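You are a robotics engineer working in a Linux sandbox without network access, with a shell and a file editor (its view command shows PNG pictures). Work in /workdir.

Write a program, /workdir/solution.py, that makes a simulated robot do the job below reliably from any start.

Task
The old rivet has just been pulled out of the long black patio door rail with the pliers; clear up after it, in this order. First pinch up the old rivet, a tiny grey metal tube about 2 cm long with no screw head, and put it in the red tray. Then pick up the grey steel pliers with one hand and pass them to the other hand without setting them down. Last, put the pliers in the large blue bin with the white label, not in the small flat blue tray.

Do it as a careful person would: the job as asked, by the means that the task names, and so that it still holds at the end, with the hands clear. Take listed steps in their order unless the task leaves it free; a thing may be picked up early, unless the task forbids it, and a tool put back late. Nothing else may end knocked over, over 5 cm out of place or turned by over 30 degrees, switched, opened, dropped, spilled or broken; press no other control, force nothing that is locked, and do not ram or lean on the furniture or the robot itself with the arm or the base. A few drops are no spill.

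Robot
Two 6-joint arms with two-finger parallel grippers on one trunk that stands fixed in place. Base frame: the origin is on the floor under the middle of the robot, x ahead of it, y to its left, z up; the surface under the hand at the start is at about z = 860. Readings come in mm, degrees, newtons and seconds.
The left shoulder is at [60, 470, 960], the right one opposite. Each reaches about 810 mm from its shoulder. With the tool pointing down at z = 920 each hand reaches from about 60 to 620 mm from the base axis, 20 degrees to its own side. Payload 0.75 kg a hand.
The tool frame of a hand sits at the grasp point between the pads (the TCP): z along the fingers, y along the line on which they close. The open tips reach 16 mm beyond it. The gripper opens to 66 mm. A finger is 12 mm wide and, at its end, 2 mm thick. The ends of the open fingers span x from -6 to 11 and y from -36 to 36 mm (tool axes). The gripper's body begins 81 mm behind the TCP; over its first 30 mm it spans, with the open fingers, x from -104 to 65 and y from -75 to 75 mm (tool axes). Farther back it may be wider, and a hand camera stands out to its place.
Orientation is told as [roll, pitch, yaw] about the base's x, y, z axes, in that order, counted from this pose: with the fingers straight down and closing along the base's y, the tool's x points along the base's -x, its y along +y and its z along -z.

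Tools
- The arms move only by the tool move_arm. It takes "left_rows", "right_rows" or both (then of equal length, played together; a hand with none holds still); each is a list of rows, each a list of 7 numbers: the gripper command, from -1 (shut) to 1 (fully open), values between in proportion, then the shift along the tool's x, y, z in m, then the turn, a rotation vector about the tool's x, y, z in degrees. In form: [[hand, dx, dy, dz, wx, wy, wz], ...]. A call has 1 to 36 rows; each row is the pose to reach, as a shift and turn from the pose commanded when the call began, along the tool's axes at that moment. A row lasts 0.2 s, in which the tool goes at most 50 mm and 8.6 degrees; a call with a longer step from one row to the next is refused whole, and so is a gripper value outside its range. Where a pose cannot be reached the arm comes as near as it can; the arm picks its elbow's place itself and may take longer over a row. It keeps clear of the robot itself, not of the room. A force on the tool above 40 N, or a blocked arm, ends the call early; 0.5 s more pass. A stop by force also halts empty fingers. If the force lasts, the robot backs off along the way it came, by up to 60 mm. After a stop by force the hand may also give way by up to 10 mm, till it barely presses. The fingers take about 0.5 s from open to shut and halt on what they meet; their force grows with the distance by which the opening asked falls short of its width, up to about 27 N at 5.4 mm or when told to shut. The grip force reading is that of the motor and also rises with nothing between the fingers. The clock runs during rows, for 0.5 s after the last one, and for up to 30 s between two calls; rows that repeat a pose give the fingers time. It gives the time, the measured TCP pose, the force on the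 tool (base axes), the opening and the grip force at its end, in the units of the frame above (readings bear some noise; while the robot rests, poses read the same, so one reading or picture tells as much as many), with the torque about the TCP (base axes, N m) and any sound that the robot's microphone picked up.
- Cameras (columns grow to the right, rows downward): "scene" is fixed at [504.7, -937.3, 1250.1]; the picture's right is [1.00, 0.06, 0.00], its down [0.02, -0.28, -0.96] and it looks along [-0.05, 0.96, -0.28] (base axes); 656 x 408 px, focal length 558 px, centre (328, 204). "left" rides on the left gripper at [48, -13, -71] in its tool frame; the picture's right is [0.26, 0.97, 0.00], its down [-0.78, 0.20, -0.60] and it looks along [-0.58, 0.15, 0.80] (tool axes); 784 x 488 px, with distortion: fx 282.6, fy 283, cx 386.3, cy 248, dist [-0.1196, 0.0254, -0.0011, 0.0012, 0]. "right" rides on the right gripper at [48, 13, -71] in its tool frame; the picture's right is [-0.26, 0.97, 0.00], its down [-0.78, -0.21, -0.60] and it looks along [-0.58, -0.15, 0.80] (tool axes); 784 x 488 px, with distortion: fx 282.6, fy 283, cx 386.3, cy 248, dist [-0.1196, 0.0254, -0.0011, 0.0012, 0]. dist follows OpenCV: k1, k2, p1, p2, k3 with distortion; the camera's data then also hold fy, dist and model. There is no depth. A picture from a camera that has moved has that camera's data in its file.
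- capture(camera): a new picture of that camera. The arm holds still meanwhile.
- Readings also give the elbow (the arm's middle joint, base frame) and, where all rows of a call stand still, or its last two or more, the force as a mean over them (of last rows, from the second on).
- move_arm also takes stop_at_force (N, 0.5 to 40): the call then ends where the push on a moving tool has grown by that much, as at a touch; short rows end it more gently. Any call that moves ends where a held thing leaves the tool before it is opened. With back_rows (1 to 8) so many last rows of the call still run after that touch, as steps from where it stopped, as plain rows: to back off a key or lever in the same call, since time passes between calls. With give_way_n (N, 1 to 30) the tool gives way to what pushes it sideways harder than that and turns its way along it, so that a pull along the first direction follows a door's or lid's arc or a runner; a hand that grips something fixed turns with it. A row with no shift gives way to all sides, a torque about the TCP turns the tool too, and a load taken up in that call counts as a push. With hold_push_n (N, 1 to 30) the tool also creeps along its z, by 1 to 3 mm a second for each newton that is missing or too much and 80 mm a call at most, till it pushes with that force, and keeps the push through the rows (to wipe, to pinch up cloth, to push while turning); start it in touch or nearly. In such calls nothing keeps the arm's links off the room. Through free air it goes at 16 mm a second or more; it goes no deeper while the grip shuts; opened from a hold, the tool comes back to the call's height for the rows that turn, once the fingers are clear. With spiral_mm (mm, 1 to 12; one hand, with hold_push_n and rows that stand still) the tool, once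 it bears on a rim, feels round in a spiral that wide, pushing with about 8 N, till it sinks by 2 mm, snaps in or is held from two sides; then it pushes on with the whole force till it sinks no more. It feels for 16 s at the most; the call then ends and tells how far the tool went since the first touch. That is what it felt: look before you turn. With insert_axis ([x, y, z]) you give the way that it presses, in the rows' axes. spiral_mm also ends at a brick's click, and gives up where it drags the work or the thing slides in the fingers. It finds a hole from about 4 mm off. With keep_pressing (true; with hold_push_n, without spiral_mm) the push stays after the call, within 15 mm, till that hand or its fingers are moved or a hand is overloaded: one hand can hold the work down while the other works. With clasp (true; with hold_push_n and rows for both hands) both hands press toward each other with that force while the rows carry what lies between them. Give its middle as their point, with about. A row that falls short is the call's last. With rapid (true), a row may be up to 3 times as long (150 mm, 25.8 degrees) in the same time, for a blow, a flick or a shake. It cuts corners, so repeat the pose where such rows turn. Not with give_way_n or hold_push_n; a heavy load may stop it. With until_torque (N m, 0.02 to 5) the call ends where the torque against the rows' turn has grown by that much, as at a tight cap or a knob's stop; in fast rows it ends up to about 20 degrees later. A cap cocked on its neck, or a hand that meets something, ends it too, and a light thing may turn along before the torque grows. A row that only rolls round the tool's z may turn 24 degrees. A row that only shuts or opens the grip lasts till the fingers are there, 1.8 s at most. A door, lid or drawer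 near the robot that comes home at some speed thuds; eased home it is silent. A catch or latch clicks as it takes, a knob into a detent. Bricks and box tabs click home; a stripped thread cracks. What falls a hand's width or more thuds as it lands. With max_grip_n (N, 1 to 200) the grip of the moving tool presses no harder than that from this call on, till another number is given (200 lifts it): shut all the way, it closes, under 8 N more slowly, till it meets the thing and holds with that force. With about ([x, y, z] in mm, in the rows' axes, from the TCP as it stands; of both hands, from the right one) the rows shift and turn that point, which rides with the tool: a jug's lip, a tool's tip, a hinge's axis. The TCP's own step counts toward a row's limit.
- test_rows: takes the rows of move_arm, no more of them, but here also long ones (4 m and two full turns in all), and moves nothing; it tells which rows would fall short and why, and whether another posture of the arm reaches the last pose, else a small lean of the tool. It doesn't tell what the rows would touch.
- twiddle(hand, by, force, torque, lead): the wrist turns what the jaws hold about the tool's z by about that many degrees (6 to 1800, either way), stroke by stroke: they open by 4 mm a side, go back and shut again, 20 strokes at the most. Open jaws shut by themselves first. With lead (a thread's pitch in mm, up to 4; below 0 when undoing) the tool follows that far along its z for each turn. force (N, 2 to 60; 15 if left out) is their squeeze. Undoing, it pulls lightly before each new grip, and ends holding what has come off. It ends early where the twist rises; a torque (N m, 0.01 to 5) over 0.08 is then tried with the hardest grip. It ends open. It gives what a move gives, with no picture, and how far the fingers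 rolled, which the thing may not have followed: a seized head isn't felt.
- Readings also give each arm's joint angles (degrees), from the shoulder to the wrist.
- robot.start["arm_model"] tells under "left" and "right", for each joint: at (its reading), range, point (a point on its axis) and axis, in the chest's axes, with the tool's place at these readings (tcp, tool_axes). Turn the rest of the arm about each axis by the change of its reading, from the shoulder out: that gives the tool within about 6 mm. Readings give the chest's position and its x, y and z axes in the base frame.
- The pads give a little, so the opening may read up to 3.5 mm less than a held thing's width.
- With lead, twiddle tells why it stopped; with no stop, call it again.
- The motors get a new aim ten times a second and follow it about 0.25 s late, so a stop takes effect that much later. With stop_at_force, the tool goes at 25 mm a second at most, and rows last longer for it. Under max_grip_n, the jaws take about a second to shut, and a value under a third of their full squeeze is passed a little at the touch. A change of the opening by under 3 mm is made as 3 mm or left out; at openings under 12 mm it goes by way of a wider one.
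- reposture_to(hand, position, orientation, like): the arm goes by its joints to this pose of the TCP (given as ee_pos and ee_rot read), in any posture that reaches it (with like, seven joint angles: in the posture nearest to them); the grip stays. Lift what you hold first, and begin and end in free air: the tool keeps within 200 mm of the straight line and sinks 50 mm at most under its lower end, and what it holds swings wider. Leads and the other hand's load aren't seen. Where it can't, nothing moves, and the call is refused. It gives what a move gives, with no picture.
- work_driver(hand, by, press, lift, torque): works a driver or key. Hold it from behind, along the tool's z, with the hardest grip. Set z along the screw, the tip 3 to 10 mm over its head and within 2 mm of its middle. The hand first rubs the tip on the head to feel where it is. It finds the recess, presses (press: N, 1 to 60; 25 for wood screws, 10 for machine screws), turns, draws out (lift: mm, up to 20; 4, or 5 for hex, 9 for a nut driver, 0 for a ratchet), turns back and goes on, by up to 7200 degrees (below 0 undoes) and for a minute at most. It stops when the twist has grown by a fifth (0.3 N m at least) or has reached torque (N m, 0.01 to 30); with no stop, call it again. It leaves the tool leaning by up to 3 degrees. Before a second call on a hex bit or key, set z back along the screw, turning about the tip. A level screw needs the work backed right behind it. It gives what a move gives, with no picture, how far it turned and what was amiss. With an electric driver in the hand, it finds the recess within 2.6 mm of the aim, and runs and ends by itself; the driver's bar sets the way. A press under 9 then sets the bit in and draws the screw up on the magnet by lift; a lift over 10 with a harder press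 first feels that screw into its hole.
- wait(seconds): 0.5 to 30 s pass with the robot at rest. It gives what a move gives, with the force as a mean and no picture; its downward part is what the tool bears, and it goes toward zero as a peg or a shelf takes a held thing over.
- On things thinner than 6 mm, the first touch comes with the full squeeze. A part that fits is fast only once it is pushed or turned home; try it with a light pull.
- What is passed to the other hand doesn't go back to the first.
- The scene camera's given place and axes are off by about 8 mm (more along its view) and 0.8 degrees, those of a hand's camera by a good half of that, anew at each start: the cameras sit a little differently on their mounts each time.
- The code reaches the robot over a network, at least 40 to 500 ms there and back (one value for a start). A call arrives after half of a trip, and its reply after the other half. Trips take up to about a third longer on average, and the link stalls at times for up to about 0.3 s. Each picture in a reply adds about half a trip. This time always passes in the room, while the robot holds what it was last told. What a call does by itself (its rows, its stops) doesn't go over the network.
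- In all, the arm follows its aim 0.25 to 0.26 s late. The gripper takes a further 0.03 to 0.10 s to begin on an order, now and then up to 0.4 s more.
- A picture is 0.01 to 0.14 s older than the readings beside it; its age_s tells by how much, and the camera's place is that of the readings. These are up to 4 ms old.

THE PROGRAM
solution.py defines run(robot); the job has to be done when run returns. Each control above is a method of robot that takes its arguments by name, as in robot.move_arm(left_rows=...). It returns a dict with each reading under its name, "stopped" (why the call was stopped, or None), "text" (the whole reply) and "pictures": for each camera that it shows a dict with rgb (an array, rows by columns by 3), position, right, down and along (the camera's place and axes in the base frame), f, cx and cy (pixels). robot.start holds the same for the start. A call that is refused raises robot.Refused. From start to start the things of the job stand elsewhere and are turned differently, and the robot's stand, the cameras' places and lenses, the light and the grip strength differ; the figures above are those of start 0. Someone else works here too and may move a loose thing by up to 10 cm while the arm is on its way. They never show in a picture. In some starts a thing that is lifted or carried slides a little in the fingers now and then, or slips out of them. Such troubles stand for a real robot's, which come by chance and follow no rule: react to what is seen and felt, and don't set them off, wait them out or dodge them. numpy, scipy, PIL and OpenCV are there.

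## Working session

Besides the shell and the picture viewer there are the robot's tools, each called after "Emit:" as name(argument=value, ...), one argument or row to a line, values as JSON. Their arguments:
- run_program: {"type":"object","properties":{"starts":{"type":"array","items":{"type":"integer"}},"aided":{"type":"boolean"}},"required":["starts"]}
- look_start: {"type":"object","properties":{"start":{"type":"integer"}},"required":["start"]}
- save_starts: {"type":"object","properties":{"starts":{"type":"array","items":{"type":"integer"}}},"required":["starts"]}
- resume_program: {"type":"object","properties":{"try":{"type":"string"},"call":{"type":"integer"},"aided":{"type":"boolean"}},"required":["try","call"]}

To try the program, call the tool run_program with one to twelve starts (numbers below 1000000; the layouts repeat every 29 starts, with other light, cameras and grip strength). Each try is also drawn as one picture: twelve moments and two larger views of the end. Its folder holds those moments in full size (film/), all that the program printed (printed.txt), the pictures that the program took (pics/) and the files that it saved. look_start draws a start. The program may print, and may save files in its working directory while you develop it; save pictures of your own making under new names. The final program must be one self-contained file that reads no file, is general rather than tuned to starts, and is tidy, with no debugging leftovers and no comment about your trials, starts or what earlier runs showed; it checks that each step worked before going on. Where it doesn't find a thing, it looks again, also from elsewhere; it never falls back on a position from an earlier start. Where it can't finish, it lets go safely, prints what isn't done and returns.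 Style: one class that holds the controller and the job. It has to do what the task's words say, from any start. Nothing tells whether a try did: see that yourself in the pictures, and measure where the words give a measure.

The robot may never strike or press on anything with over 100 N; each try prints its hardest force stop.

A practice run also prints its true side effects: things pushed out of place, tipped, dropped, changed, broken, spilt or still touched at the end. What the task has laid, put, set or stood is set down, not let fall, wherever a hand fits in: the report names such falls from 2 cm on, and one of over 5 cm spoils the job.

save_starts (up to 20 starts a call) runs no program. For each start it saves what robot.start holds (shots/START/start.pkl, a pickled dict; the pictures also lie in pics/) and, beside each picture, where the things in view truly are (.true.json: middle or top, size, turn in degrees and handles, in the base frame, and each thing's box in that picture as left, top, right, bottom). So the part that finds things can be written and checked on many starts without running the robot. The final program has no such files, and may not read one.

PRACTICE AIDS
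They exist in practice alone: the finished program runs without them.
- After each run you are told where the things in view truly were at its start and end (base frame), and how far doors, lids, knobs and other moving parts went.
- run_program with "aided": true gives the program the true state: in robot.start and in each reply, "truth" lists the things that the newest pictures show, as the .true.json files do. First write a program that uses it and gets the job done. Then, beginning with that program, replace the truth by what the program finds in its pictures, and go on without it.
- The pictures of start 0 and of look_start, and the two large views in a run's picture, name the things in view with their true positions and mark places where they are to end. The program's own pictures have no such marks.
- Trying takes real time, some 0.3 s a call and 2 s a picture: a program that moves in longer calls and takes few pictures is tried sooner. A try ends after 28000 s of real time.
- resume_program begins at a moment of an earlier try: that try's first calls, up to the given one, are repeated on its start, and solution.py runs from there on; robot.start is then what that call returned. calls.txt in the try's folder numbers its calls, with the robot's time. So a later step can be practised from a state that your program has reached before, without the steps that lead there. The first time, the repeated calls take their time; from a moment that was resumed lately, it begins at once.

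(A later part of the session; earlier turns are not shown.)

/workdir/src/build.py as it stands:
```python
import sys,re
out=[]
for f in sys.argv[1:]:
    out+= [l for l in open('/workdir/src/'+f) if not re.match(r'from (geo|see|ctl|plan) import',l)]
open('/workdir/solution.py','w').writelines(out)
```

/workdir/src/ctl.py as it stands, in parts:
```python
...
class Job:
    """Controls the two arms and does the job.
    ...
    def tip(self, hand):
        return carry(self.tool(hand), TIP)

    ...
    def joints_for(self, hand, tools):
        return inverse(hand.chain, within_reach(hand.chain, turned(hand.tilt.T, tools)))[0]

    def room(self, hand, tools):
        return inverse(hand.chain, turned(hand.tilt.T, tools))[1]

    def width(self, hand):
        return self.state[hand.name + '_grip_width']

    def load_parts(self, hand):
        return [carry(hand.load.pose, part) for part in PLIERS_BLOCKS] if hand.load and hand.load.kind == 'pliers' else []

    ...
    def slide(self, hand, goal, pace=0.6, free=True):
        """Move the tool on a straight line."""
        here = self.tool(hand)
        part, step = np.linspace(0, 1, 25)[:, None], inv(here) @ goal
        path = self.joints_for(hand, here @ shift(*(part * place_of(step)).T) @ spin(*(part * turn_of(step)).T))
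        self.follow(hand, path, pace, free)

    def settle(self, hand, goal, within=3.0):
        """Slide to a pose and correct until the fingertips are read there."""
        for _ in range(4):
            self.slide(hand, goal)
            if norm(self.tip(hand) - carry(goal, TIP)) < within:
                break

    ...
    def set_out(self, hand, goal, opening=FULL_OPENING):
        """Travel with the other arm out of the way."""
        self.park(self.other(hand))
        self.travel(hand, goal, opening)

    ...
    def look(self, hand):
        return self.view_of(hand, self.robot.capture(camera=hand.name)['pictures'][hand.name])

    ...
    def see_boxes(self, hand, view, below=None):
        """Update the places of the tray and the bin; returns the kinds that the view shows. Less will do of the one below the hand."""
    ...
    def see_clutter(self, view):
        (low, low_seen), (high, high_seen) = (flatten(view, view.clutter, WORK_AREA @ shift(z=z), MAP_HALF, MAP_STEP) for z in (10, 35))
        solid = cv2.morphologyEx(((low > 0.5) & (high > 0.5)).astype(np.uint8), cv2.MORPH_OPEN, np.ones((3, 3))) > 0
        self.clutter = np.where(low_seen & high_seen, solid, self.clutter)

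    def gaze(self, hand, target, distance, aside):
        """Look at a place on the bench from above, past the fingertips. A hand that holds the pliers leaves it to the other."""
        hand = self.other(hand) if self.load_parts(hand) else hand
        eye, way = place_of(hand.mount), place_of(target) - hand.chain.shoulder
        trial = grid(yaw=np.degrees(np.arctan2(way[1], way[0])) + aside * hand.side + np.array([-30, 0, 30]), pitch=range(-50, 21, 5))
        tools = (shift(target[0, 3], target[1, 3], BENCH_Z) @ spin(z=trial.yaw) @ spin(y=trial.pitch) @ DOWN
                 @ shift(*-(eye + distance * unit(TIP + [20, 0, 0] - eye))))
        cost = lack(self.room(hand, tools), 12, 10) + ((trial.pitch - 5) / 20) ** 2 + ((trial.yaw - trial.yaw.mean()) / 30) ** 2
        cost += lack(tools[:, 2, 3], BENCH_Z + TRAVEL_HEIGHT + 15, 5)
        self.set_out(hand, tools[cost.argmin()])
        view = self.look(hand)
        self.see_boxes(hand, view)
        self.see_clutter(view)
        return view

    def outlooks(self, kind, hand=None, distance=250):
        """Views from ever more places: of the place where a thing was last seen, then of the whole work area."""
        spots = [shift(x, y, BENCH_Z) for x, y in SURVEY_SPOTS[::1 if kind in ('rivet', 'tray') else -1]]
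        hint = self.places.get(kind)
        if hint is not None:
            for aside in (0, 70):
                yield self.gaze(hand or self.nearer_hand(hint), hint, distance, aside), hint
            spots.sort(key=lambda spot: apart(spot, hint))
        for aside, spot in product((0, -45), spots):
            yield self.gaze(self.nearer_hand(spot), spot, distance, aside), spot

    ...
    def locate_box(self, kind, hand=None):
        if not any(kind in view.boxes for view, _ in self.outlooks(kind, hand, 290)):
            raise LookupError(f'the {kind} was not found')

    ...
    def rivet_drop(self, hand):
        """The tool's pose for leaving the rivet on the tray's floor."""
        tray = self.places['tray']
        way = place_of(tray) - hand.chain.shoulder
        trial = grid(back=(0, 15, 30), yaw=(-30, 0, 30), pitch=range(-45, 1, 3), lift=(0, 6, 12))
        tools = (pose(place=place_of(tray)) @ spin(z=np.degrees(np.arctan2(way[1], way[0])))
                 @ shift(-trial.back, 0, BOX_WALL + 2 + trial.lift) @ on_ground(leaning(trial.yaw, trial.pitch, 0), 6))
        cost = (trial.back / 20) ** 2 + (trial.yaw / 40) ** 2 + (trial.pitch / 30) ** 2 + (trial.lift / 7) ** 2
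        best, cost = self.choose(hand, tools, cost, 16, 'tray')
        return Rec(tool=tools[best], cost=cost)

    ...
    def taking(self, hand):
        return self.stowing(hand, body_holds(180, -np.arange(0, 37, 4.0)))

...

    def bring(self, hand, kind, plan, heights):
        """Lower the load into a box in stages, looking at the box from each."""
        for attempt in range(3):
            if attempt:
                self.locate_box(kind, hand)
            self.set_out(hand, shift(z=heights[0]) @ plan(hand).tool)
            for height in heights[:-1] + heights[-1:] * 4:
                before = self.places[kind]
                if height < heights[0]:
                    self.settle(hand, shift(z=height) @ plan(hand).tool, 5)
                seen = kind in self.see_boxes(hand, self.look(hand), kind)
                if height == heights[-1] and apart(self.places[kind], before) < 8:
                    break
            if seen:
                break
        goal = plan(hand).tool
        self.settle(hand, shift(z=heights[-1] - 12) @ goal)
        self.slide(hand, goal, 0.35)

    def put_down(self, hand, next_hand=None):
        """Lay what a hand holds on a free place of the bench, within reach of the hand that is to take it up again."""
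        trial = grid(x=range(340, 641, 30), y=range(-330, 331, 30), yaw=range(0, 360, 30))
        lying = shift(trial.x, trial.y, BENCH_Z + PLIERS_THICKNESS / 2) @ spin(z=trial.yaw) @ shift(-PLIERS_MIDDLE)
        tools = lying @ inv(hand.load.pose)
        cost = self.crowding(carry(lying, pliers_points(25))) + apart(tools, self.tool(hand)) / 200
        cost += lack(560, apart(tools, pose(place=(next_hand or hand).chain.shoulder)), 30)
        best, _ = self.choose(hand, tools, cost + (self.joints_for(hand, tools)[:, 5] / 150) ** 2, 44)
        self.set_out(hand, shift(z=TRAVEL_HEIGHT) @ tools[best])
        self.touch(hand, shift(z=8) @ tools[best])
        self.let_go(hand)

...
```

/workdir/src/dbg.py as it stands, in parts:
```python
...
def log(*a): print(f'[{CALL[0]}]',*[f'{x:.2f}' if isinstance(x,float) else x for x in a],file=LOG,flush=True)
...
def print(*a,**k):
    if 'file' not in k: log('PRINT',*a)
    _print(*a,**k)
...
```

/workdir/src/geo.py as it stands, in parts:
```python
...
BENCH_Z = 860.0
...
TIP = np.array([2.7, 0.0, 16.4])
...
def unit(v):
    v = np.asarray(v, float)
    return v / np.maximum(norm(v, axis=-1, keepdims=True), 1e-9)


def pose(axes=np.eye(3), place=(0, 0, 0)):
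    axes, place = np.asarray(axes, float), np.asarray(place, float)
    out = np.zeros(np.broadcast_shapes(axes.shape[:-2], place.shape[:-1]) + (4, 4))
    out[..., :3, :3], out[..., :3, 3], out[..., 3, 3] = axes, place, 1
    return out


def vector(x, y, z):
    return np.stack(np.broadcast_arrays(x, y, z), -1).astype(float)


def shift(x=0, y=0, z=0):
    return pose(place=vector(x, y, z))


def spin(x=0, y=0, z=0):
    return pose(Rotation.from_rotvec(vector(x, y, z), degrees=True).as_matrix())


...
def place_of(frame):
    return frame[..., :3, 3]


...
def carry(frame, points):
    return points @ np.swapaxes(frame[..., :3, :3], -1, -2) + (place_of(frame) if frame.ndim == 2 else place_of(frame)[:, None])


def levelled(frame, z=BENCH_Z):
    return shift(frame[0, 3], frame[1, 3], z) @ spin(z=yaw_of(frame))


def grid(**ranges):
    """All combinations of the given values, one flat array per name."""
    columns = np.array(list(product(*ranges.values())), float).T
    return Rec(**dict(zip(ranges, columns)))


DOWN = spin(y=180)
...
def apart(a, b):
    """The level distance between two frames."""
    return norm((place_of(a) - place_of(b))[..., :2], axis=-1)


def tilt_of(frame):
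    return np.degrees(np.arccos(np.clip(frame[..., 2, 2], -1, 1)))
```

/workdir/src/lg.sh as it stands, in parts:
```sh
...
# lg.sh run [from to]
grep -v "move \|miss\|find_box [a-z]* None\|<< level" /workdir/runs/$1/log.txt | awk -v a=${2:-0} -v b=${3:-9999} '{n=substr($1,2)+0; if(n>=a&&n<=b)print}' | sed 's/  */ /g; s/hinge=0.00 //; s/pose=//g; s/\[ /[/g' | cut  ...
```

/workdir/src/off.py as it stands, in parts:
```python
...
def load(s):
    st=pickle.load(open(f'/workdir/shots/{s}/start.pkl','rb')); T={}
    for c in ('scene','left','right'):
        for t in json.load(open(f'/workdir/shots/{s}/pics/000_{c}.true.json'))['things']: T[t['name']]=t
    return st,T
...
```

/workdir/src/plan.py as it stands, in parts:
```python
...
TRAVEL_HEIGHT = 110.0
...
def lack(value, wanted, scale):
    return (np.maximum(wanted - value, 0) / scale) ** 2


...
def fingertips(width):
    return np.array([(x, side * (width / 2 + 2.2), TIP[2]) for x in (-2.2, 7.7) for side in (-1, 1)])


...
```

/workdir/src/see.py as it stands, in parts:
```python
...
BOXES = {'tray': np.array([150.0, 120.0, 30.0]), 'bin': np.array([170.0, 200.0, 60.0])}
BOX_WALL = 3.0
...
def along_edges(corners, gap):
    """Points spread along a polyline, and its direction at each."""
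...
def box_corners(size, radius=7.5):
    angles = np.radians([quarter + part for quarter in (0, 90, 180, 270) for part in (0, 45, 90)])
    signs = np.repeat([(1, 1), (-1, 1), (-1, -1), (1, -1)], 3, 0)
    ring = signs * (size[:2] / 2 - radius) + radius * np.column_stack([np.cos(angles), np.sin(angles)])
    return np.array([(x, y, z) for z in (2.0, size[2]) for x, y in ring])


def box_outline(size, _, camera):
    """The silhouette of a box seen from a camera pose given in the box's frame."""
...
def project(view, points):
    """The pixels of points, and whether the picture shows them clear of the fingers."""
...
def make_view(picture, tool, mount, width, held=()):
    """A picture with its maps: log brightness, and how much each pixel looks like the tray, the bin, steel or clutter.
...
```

View /workdir/src/m.png

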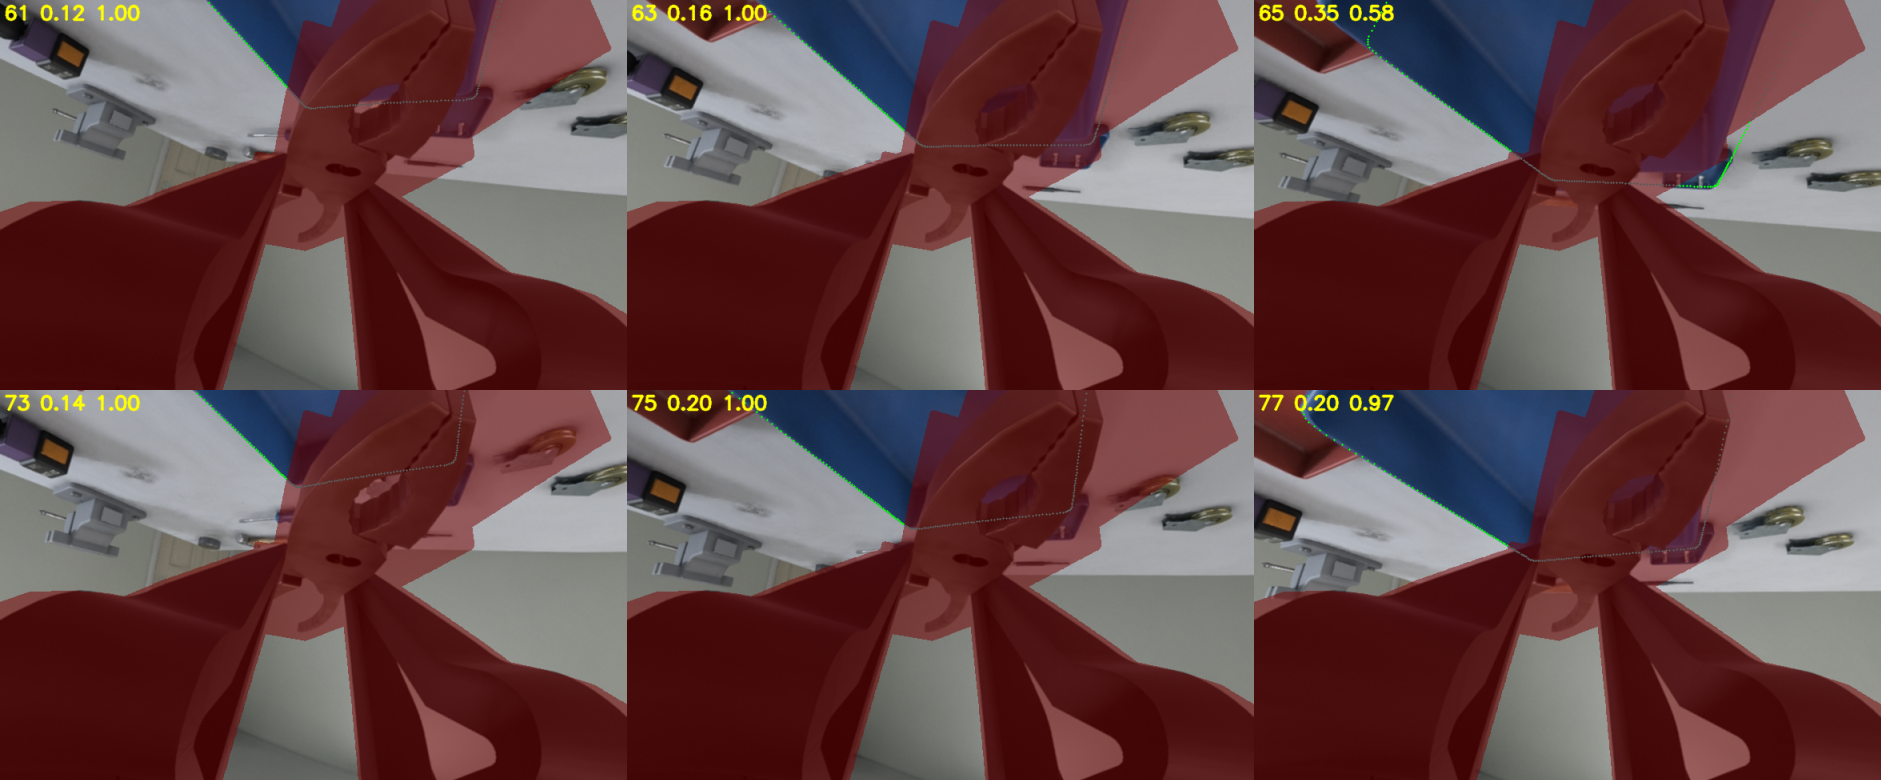

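```bash
cd /workdir/src; for r in 014_start113 014_start116 013_start10 013_start103 013_start107; do echo $r; grep "find_box bin {\|>> bring\|>> pass_pl\|>> grasp_pl\|>> locate_box" ../runs/$r/log.txt | sed 's/  */ /g; s/hinge=0.00 //; s/pose=//g; s/\[ /[/g' | awk '{ if ($2=="find_box") printf "%s%s,%s ", $1,$4,$5; else printf "\n   %s %s %s %s: ",$1,$3,$4,$5 }' | sed 's/{<//g' | cut -c1-220; echo; done
```

```text
014_start113
[0][533.5,9.3 [0][544.3,17.7 [3][538.3,14.4 
   [14] bring right tray: [17][569.2,97.8 [19][568.9,96.4 
   [25] locate_box bin left: [28][566.6,93.4 
   [31] grasp_pliers [680.8 -292.6: 
   [41] pass_pliers right : 
   [57] bring left bin: [61][562.2,90.1 [63][562.,94.8 [65][561.1,95. [72][561.3,94.9 

014_start116
[0][504.8,-23.4 
   [13] bring right tray: [17][555.7,3.1 [19][551.,5.3 [25][552.2,5. 
   [25] locate_box bin left: [28][564.4,-7.4 
   [31] grasp_pliers [556.6 -315.1: 
   [40] pass_pliers right : 
   [58] bring left bin: [63][559.,-1.5 [65][559.8,-2.9 [74][560.7,5.7 

013_start10
[0][521.7,-27.9 [0][535.4,-53. [3][527.6,-45.4 
   [14] bring right tray: [17][559.9,21.3 [19][549.2,20.9 
   [25] locate_box bin left: [28][558.2,23.2 
   [31] grasp_pliers [667.6 -322.1: 
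   [42] pass_pliers right : 
   [58] bring left bin: [66][557.,20.2 [74][560.,26.1 [76][559.1,27.6 [79][562.,20.1 

013_start103
[0][577.4,42. [18][581.8,61.3 
   [27] bring right tray: [30][572.1,54.8 [32][570.5,55.5 
   [39] locate_box bin left: [42][584.,47.4 
   [45] grasp_pliers [687.7 -229.2: 
   [58] pass_pliers right : 
   [62] grasp_pliers [689.5 -125.2: 
   [74] pass_pliers right : 
   [91] bring left bin: [97][581.5,49.4 [99][580.2,49.9 [107][583.,52.3 [109][581.1,54.2 [113][586.3,47.2 

013_start107
[0][565.2,-0.8 [0][542.,5.8 [3][564.9,17.1 
   [13] bring right tray: [24][562.6,16.9 
   [24] locate_box bin left: [27][565.1,11.5 
   [30] grasp_pliers [522.5 -253.2: 
   [38] pass_pliers right : 
   [56] bring left bin: [61][561.5,12.6 [63][561.5,15. [73][565.9,10.9 [75][569.6,3.2 [78][556.7,6.8 
```

```bash
cd /workdir/src; for r in ../runs/014_*; do echo -n "$(basename $r | cut -c10-): "; awk '/>> bring/{b=($5=="bin")} /<< bring/{b=0} />> locate_box/{l=1} /<< locate_box/{l=0} b&&!l&&/find_box bin/' $r/log.txt | sed 's/  */ /g; s/hinge=[-0-9.]* //; s/pose=//g; s/\[ /[/g; s/{<\[//; s/shown=//; s/fit=//' | awk '{ if ($4=="None") printf "%s- ",$1; else printf "%s%.0f,%.0f/%.0f(%s,%s) ", $1,$4,$5,$9,$10,$11 }' | cut -c1-260; echo; done; ls ../runs/014_start128
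```

```text
110: [65]534,71/2(0.42,0.85) [67]533,70/2(0.39,0.91) [69]534,69/2(]>,0.32) 

111: [63]542,78/91(0.38,0.96) [66]542,79/91(0.34,0.98) [68]541,78/91(0.31,0.97) 

112: [62]- [64]528,-31/83(0.31,0.70) [66]526,-31/1(83.3]>,0.34) 

113: [61]562,90/80(0.37,0.92) [63]562,95/-0(81.,]>) [65]561,95/81(0.35,0.91) 

114: [63]551,76/174(]>,0.49) [65]549,76/174(0.46,0.85) [67]550,76/174(0.40,0.89) 

115: [60]557,57/2(0.49,0.93) [62]554,56/2(0.48,0.97) [64]554,56/2(0.44,0.98) 

116: [61]- [63]559,-2/150(0.30,0.95) [65]560,-3/150(0.41,0.97) 

118: [59]545,71/-6(0.39,0.88) [61]541,73/-6(0.47,0.84) [63]543,73/-7(0.40,0.92) 

123: [62]- [64]- [66]582,-6/90(]>,0.22) 

128: [61]- [63]- [65]573,-35/96(0.33,0.75) [73]- [75]- [77]- [84]- [86]- [88]573,-33/96(0.33,0.66) [91]- [98]- [100]- [103]575,-30/94(0.33,0.69) [107]578,-37/94(0.21,1.00) 

135: [79]592,123/19(0.47,0.98) [81]593,123/19(0.46,0.99) [83]594,122/18(0.43,0.97) 

136: [58]- [60]561,14/169(0.41,0.70) [62]561,15/168(0.52,0.77) 

calls.txt
film
film.png
log.txt
pics
printed.txt
solution.py
views.pkl
```

```bash
cd /workdir/src; for r in 110 111 136 114 115; do echo $r; grep -B7 -A5 "<< bring" ../runs/014_start$r/log.txt | head -13 | grep "move\|miss\|rivet_drop" | sed 's/  */ /g; s/hinge=0.00 //; s/pose=//g; s/\[ /[/g' | cut -c1-140; done
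```

```text
110
[20] << rivet_drop {tool=<[413. -160.1 880. ] [-180. 0. -138.7]> cost=0.00}
[21] move r t 56.40 [412.8, -160.0, 928.9] [0.9, -2.3, 41.2] F [10.0, 7.9, 2.1] w 65.90 3.60 g 33.10 
[21] miss [-0.2 0.2 0.9] q [41 23 83 1 72 0]
[22] move r t 59.50 [413.0, -160.1, 880.7] [0.6, -2.4, 41.3] F [-0.7, -0.2, -1.6] w 65.90 3.60 g 33.10 
[22] miss [0.1 0. 0.7] q [41 27 87 1 64 -1]
[23] move r t 61.30 [412.6, -160.1, 880.7] [0.8, -2.3, 41.3] F [3.6, 3.4, 0.2] w 65.90 15.50 g 0.20 
[24] move r t 64.30 [411.0, -161.9, 982.6] [0.8, -1.8, 41.4] F [-7.4, -6.8, -7.4] w 65.90 15.50 g 0.10 
[24] miss [-1.7 -1.7 -3.8] q [41 21 75 1 81 0]
[25] move r t 66.80 [392.0, -151.7, 1028.0] [0.7, 3.0, 41.4] F [-1.6, -2.5, -2.8] w 65.90 65.90 g 0.00 
111
[18] << rivet_drop {tool=<[436.2 -232.4 879.7] [-180. 0. -147.7]> cost=0.00}
[19] move r t 50.60 [436.0, -233.2, 927.2] [-3.0, -2.9, 32.4] F [-1.3, 0.3, -1.7] w 66.00 3.40 g 33.00 
[19] miss [-0.2 -0.8 -0.5] q [34 18 91 -3 68 3]
[20] move r t 53.60 [436.8, -232.5, 880.1] [-3.0, -2.9, 32.2] F [10.5, 6.3, 2.3] w 66.00 3.40 g 33.00 
[20] miss [0.6 -0.1 0.4] q [34 22 95 -4 60 3]
[21] move r t 55.50 [436.5, -232.2, 880.2] [-2.8, -2.9, 32.2] F [3.6, 3.0, -1.4] w 66.00 15.40 g 0.10 
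[22] move r t 58.40 [436.4, -231.9, 987.0] [-2.8, -3.0, 32.3] F [-2.7, -1.1, -4.0] w 66.00 15.40 g 0.10 
[22] miss [-0.2 0.5 0.6] q [34 16 83 -3 78 2]
[23] move r t 60.80 [416.3, -216.9, 1028.0] [-3.0, 2.3, 32.0] F [2.2, 1.5, 0.2] w 66.00 66.00 g 0.10 
136
[17] << rivet_drop {tool=<[368.7 -151.9 881.1] [-180. 0. -134.1]> cost=0.00}
[18] move r t 50.10 [367.8, -151.5, 928.8] [2.2, 1.9, 46.1] F [7.4, 7.6, 1.1] w 66.10 3.50 g 33.10 
[18] miss [-0.9 0.4 -0.3] q [45 21 86 2 75 -2]
[19] move r t 53.10 [368.5, -151.2, 881.3] [2.1, 1.9, 46.1] F [11.3, 10.7, 4.2] w 66.10 3.50 g 33.20 
[19] miss [-0.2 0.7 0.2] q [45 24 91 2 67 -2]
[20] move r t 55.90 [368.6, -151.2, 881.4] [2.1, 1.7, 46.1] F [5.3, 5.8, 2.9] w 66.10 15.70 g 0.00 
[21] move r t 58.80 [367.4, -153.0, 982.7] [2.2, 2.1, 46.1] F [-0.8, -0.3, -2.2] w 66.10 15.70 g 0.10 
[21] miss [-1.2 -1.7 -3.7] q [45 19 79 2 84 -1]
[22] move r t 61.20 [350.9, -142.9, 1023.3] [1.9, 7.2, 46.0] F [2.9, 1.0, 0.0] w 66.10 65.50 g 0.20 
114
[17] << rivet_drop {tool=<[419.1 -164. 880.7] [-180. 0. -139.6]> cost=0.00}
[18] move r t 43.20 [418.5, -164.0, 927.8] [2.3, 1.3, 40.6] F [-6.9, -4.7, -5.2] w 66.00 3.70 g 30.30 
[18] miss [-0.6 -0. -0.9] q [39 26 78 2 77 -2]
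[19] move r t 46.00 [419.5, -162.7, 881.3] [2.4, 1.0, 40.7] F [0.0, -1.2, -1.5] w 66.00 3.70 g 30.30 
[19] miss [0.4 1.3 0.6] q [39 29 83 2 69 -2]
[20] move r t 47.60 [419.5, -162.7, 881.5] [2.4, 1.0, 40.7] F [0.8, -0.5, -1.7] w 66.00 15.70 g 0.00 
[21] move r t 50.10 [417.6, -164.7, 988.0] [2.3, 0.9, 40.5] F [-9.0, -7.3, -6.8] w 66.00 15.70 g 0.10 
[21] miss [-1.8 -1.9 1.6] q [40 24 70 2 87 -1]
[22] move r t 52.30 [395.0, -155.3, 1023.4] [2.2, 6.0, 40.6] F [3.0, 3.4, 2.3] w 66.00 65.80 g 0.00 
115
[18] << rivet_drop {tool=<[435.6 -275.7 880.2] [-180. 0. -152.7]> cost=0.00}
[19] move r t 49.50 [434.9, -275.3, 928.4] [0.6, -0.9, 27.4] F [-6.3, -1.1, -3.6] w 66.00 3.70 g 33.10 
[19] miss [-0.7 0.3 0.2] q [27 16 95 1 69 -1]
[20] move r t 52.40 [435.1, -274.6, 880.7] [0.9, -0.9, 27.3] F [-1.8, 1.1, -2.7] w 66.00 3.70 g 33.20 
[20] miss [-0.6 1.1 0.5] q [27 19 99 1 61 -1]
[21] move r t 54.00 [435.2, -274.6, 880.8] [0.9, -1.0, 27.3] F [-0.6, 1.2, -2.7] w 66.00 15.60 g 0.00 
[22] move r t 56.90 [435.5, -276.4, 986.6] [0.8, -1.2, 27.1] F [0.8, 0.1, -0.6] w 66.00 15.60 g 0.10 
[22] miss [0.3 -1.5 0.2] q [27 13 87 1 79 0]
[23] move r t 59.20 [416.6, -259.9, 1024.8] [0.7, 4.1, 27.5] F [13.5, 7.4, 5.9] w 66.00 66.00 g 0.10 
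```

```bash
cd /workdir/src; python3 - <<'E'
s=open('ctl.py').read()
a=s.index("    def gaze(self"); b=s.index("    def outlooks(")
s=s[:a]+'''    def gaze(self, hand, target, distance, aside):
        """Look at a place on the bench from above, past the fingertips, or past the side of the pliers that they hold."""
        parts, eye, way = self.load_parts(hand), place_of(hand.mount), place_of(target) - hand.chain.shoulder
        sight = unit(TIP + ([15, -65 * hand.side, 0] if parts else [20, 0, 0]) - eye)
        heading = np.degrees(np.arctan2(way[1], way[0])) + (aside + 45 * bool(parts)) * hand.side
        trial = grid(turn=(-30, 0, 30), pitch=range(-50, 21, 5), farther=(0, 40))
        tools = (shift(target[0, 3], target[1, 3], BENCH_Z) @ spin(z=heading + trial.turn) @ spin(y=trial.pitch) @ DOWN
                 @ pose(place=-eye - (distance + trial.farther[:, None]) * sight))
        lowest = carry(tools, np.vstack([TIP, *parts]))[..., 2].min(1)
        cost = (lack(self.room(hand, tools), 12, 10) + lack(lowest, BENCH_Z + TRAVEL_HEIGHT, 5) + ((trial.pitch - 5) / 20) ** 2
                + (trial.turn / 30) ** 2 + trial.farther / 10)
        self.set_out(hand, tools[cost.argmin()])
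        view = self.look(hand)
        self.see_boxes(hand, view)
        self.see_clutter(view)
        return view

'''+s[b:]
a=s.index("    def bring(self"); b=s.index("    def put_down(")
s=s[:a]+'''    def bring(self, hand, kind, plan, heights):
        """Lower the load into a box in stages, looking at the box from each.

        If it doesn't show from the last, the hand looks for it from farther back; a box found in its old place counts as seen.
        """
        confirmed = False
        for _ in range(3):
            self.set_out(hand, shift(z=heights[0]) @ plan(hand).tool)
            for height in heights[:-1] + heights[-1:] * 4:
                before = self.places[kind]
                if height < heights[0]:
                    self.settle(hand, shift(z=height) @ plan(hand).tool, 5)
                seen = kind in self.see_boxes(hand, self.look(hand), kind)
                confirmed = confirmed or seen and height == heights[-1]
                if height == heights[-1] and apart(self.places[kind], before) < 8:
                    break
            if confirmed:
                goal = plan(hand).tool
                self.settle(hand, shift(z=heights[-1] - 12) @ goal)
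                return self.slide(hand, goal, 0.35)
            self.locate_box(kind, hand)
            confirmed = apart(self.places[kind], before) < 25
        raise InterruptedError(f'the {kind} is not where it was seen')

'''+s[b:]
s=s.replace("shift(-trial.back, 0, BOX_WALL + 2 + trial.lift)","shift(-trial.back, 0, BOX_WALL + 5 + trial.lift)")
open('ctl.py','w').write(s)
E
cat > t28.py <<'E'
# held gaze planning check
import sys
from off import load,tpl
from ctl import *
np.set_printoptions(precision=0,suppress=True,linewidth=220)
class Stop(Exception): pass
for s in map(int,sys.argv[1:]):
    st,T=load(s)
    class R: start=st; Refused=RuntimeError
    j=Job(R())
    n='blue roller bin'; j.places['bin']=shift(*T[n]['centre'][:2],860)@spin(z=T[n]['yaw'])
    for h in j.hands:
        t=j.taking(h); h.load=Rec(kind='pliers',pose=t.held)
        for aside in (0,70):
            def so(hand,goal): so.g=goal; raise Stop
            j.set_out=so
            try: j.gaze(h,j.places['bin'],290,aside)
            except Stop: pass
            g=so.g; v=make_view(st['pictures'][h.name],g,h.mount,25,j.load_parts(h))
            pts=box_outline(BOXES['bin'],0,inv(j.places['bin'])@v.camera)[0]
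            print(s,h.name,aside,'lean %.0f'%np.degrees(np.arcsin(t.held[2,0])),place_of(g),'tilt %.0f room %.0f'%(180-tilt_of(g),j.room(h,g)),j.joints_for(h,g),'shown %.2f'%project(v,carry(j.places['bin'],pts))[1].mean())
        h.load=None
E
python3 t28.py 12 7 19 8
```

```text
12 left 0 lean -36 [ 472.  136. 1042.] tilt 15 room 23 [ 43.  28.  54. -10.  86.  43.] shown 0.42
12 left 70 lean -36 [ 372.   22. 1032.] tilt 20 room -28 [ 63.  38.  41. -21.  97.  98.] shown 0.64
12 right 0 lean -24 [ 495. -189. 1018.] tilt 10 room 33 [35. 27. 60. -6. 85. 40.] shown 0.36
12 right 70 lean -24 [ 416. -104. 1018.] tilt 10 room 14 [ 50.  33.  50. -10.  98.  93.] shown 0.21
7 left 0 lean -28 [ 495.  150. 1013.] tilt 15 room 28 [ 40.  30.  57. -10.  82.  43.] shown 0.33
7 left 70 lean -28 [ 409.   52. 1006.] tilt 20 room -14 [ 57.  41.  41. -20.  98.  97.] shown 0.25
7 right 0 lean -28 [ 496. -152. 1012.] tilt 15 room 29 [ 40.  30.  57. -10.  82.  43.] shown 0.31
7 right 70 lean -28 [ 408.  -53. 1005.] tilt 20 room -12 [ 57.  41.  41. -20.  98.  97.] shown 0.23
19 left 0 lean -8 [ 525.  267. 1029.] tilt 0 room 12 [24. 32. 49. -0. 99. 35.] shown 0.30
19 left 70 lean -8 [ 435.  125. 1031.] tilt 5 room 18 [ 41.  30.  52.   4.  95. 123.] shown 0.25
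19 right 0 lean -36 [ 475.  -60. 1023.] tilt 25 room 9 [ 51.  36.  47. -18.  80.  48.] shown 0.58
19 right 70 lean -36 [ 439.   29. 1064.] tilt 20 room -77 [ 47.  37.  41.  20.  73. 116.] shown 0.38
8 left 0 lean -4 [ 537.  343. 1031.] tilt 5 room 11 [ 14.  33.  48.   3. 104.  33.] shown 0.35
8 left 70 lean -4 [ 452.  185. 1031.] tilt 5 room 40 [ 34.  24.  63.   4.  91. 123.] shown 0.39
8 right 0 lean -36 [463.  11. 984.] tilt 40 room 15 [ 60.  41.  50. -34.  66.  62.] shown 0.64
8 right 70 lean -36 [ 459.  104. 1063.] tilt 20 room -143 [ 51.  42.  41.  22.  50. 115.] shown 0.50
```

```bash
cd /workdir/src; python3 - <<'E'
s=open('ctl.py').read()
a=s.index("    def gaze(self"); b=s.index("        self.set_out(hand, tools[cost.argmin()])\n        view = self.look(hand)")
s=s[:a]+'''    def gaze(self, hand, target, distance, aside):
        """Look at a place on the bench from above, past the fingertips. With the pliers in them, the clearest sight is sought."""
        parts, eye, way = self.load_parts(hand), place_of(hand.mount), place_of(target) - hand.chain.shoulder
        trial = grid(turn=(-30, 0, 30), pitch=range(-50, 21, 5), across=range(-90, 91, 30) if parts else (0,),
                     up=(-20, 0, 20) if parts else (20,), distance=(distance, distance + 80))
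        heading = np.degrees(np.arctan2(way[1], way[0]) - np.arctan(trial.across / 70)) + aside * hand.side + trial.turn
        tools = (levelled(pose(place=place_of(target))) @ spin(z=heading) @ spin(y=trial.pitch) @ DOWN
                 @ pose(place=-eye - trial.distance[:, None] * unit(TIP + vector(trial.up, trial.across, 0) - eye)))
        lowest = carry(tools, np.vstack([TIP, *parts]))[..., 2].min(1)
        cost = (lack(self.room(hand, tools), 12, 10) + lack(lowest, BENCH_Z + TRAVEL_HEIGHT, 5) + ((trial.pitch - 5) / 20) ** 2
                + (trial.turn / 30) ** 2 + trial.distance / 20)
        if parts:
            blank = make_view(self.robot.start['pictures'][hand.name], np.eye(4), hand.mount, self.width(hand), parts)
            corners = carry(levelled(target), along_edges(box_corners(BOXES['bin']), 20)[0])
            cost -= 40 * project(blank, carry(inv(tools), corners))[1].mean(1)
'''+s[b:]
open('ctl.py','w').write(s)
E
sed -i "s/j=Job(R())/j=Job(R()); j.width=lambda h:25/" t28.py; python3 t28.py 12 7 19 8
```

```text
12 left 0 lean -36 [ 540.  203. 1049.] tilt 30 room 66 [28. 18. 73.  4. 59. -7.] shown 0.88
12 left 70 lean -36 [ 321.    6. 1035.] tilt 35 room -20 [ 73.  40.  41. -36. 102. 100.] shown 0.90
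12 right 0 lean -24 [ 326. -109. 1034.] tilt 35 room 65 [ 68.  19.  77. -35.  91. 100.] shown 0.88
12 right 70 lean -24 [ 404. -119. 1106.] tilt 15 room 6 [ 40.  26.  45.  14. 103. 114.] shown 0.70
7 left 0 lean -28 [ 326.   69. 1020.] tilt 40 room 55 [ 72.  27.  69. -39.  92. 101.] shown 0.92
7 left 70 lean -28 [ 329.   33. 1036.] tilt 35 room -4 [ 71.  40.  41. -35. 107. 101.] shown 0.90
7 right 0 lean -28 [ 325.  -72. 1019.] tilt 40 room 57 [ 72.  26.  70. -39.  92. 102.] shown 0.91
7 right 70 lean -28 [ 328.  -36. 1035.] tilt 35 room -1 [ 71.  40.  41. -35. 108. 100.] shown 0.89
19 left 0 lean -8 [ 503.  295. 1101.] tilt 5 room 13 [ 23.  24.  49.  -3. 103.  29.] shown 0.83
19 left 70 lean -8 [ 337.  116. 1037.] tilt 35 room 42 [ 66.  25.  66. -33. 102. 110.] shown 0.81
19 right 0 lean -36 [ 565. -129. 1036.] tilt 35 room 36 [33. 28. 61.  3. 56. -5.] shown 0.94
19 right 70 lean -36 [322. 148. 999.] tilt 40 room 2 [ 71.  44.  42. -17.  57.  27.] shown 0.53
8 left 0 lean -4 [ 364.  219. 1050.] tilt 30 room 66 [ 54.   7.  88. -30.  90. 100.] shown 0.91
8 left 70 lean -4 [ 375.  191. 1063.] tilt 25 room 48 [ 53.  16.  72. -24.  99. 105.] shown 0.92
8 right 0 lean -36 [ 583.  -60. 1019.] tilt 40 room 9 [38. 40. 47.  2. 54. -3.] shown 0.91
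8 right 70 lean -36 [331. 207. 984.] tilt 45 room -31 [ 72.  50.  41. -21.  38.  29.] shown 0.54
```

```bash
cd /workdir/src; sed -i 's/cost -= 40 \* project(blank/cost -= 25 * project(blank/' ctl.py; cat > fault.py <<'E'
FAULT='rivet'
ARM=dict(on=False,n=1)
_send=Job.send
def send(self,hand,aims,**o):
    k=hand.load and (('rivet' if hand.load.kind=='rivet' else 'taker' if hand.load.passed else 'giver'))
    if k==FAULT and ARM['n'] and len(aims)>6 and not o and norm((place_of(aims[-1])-place_of(aims[0]))[:2])>60:
        ARM['n']-=1; rng=np.random.default_rng(int(abs(self.robot.start['left_ee_pos'][1]*10+self.robot.start['right_ee_pos'][0]*1000)))
        cut=max(int(rng.uniform(0.1,0.9)*len(aims)),1); _send(self,hand,aims[:cut])
        log('FAULT at',self.tip(hand)); load,hand.load=hand.load,None
        hand.opening=self.width(hand)+16; _send(self,hand,[hand.aim]*4)
        hand.opening=0; hand.load=load; _send(self,hand,[hand.aim]*4)
        return _send(self,hand,aims[cut:])
    return _send(self,hand,aims,**o)
Job.send=send
E
python3 build.py geo.py see.py plan.py ctl.py dbg.py fault.py
```

```text
(no output)
```

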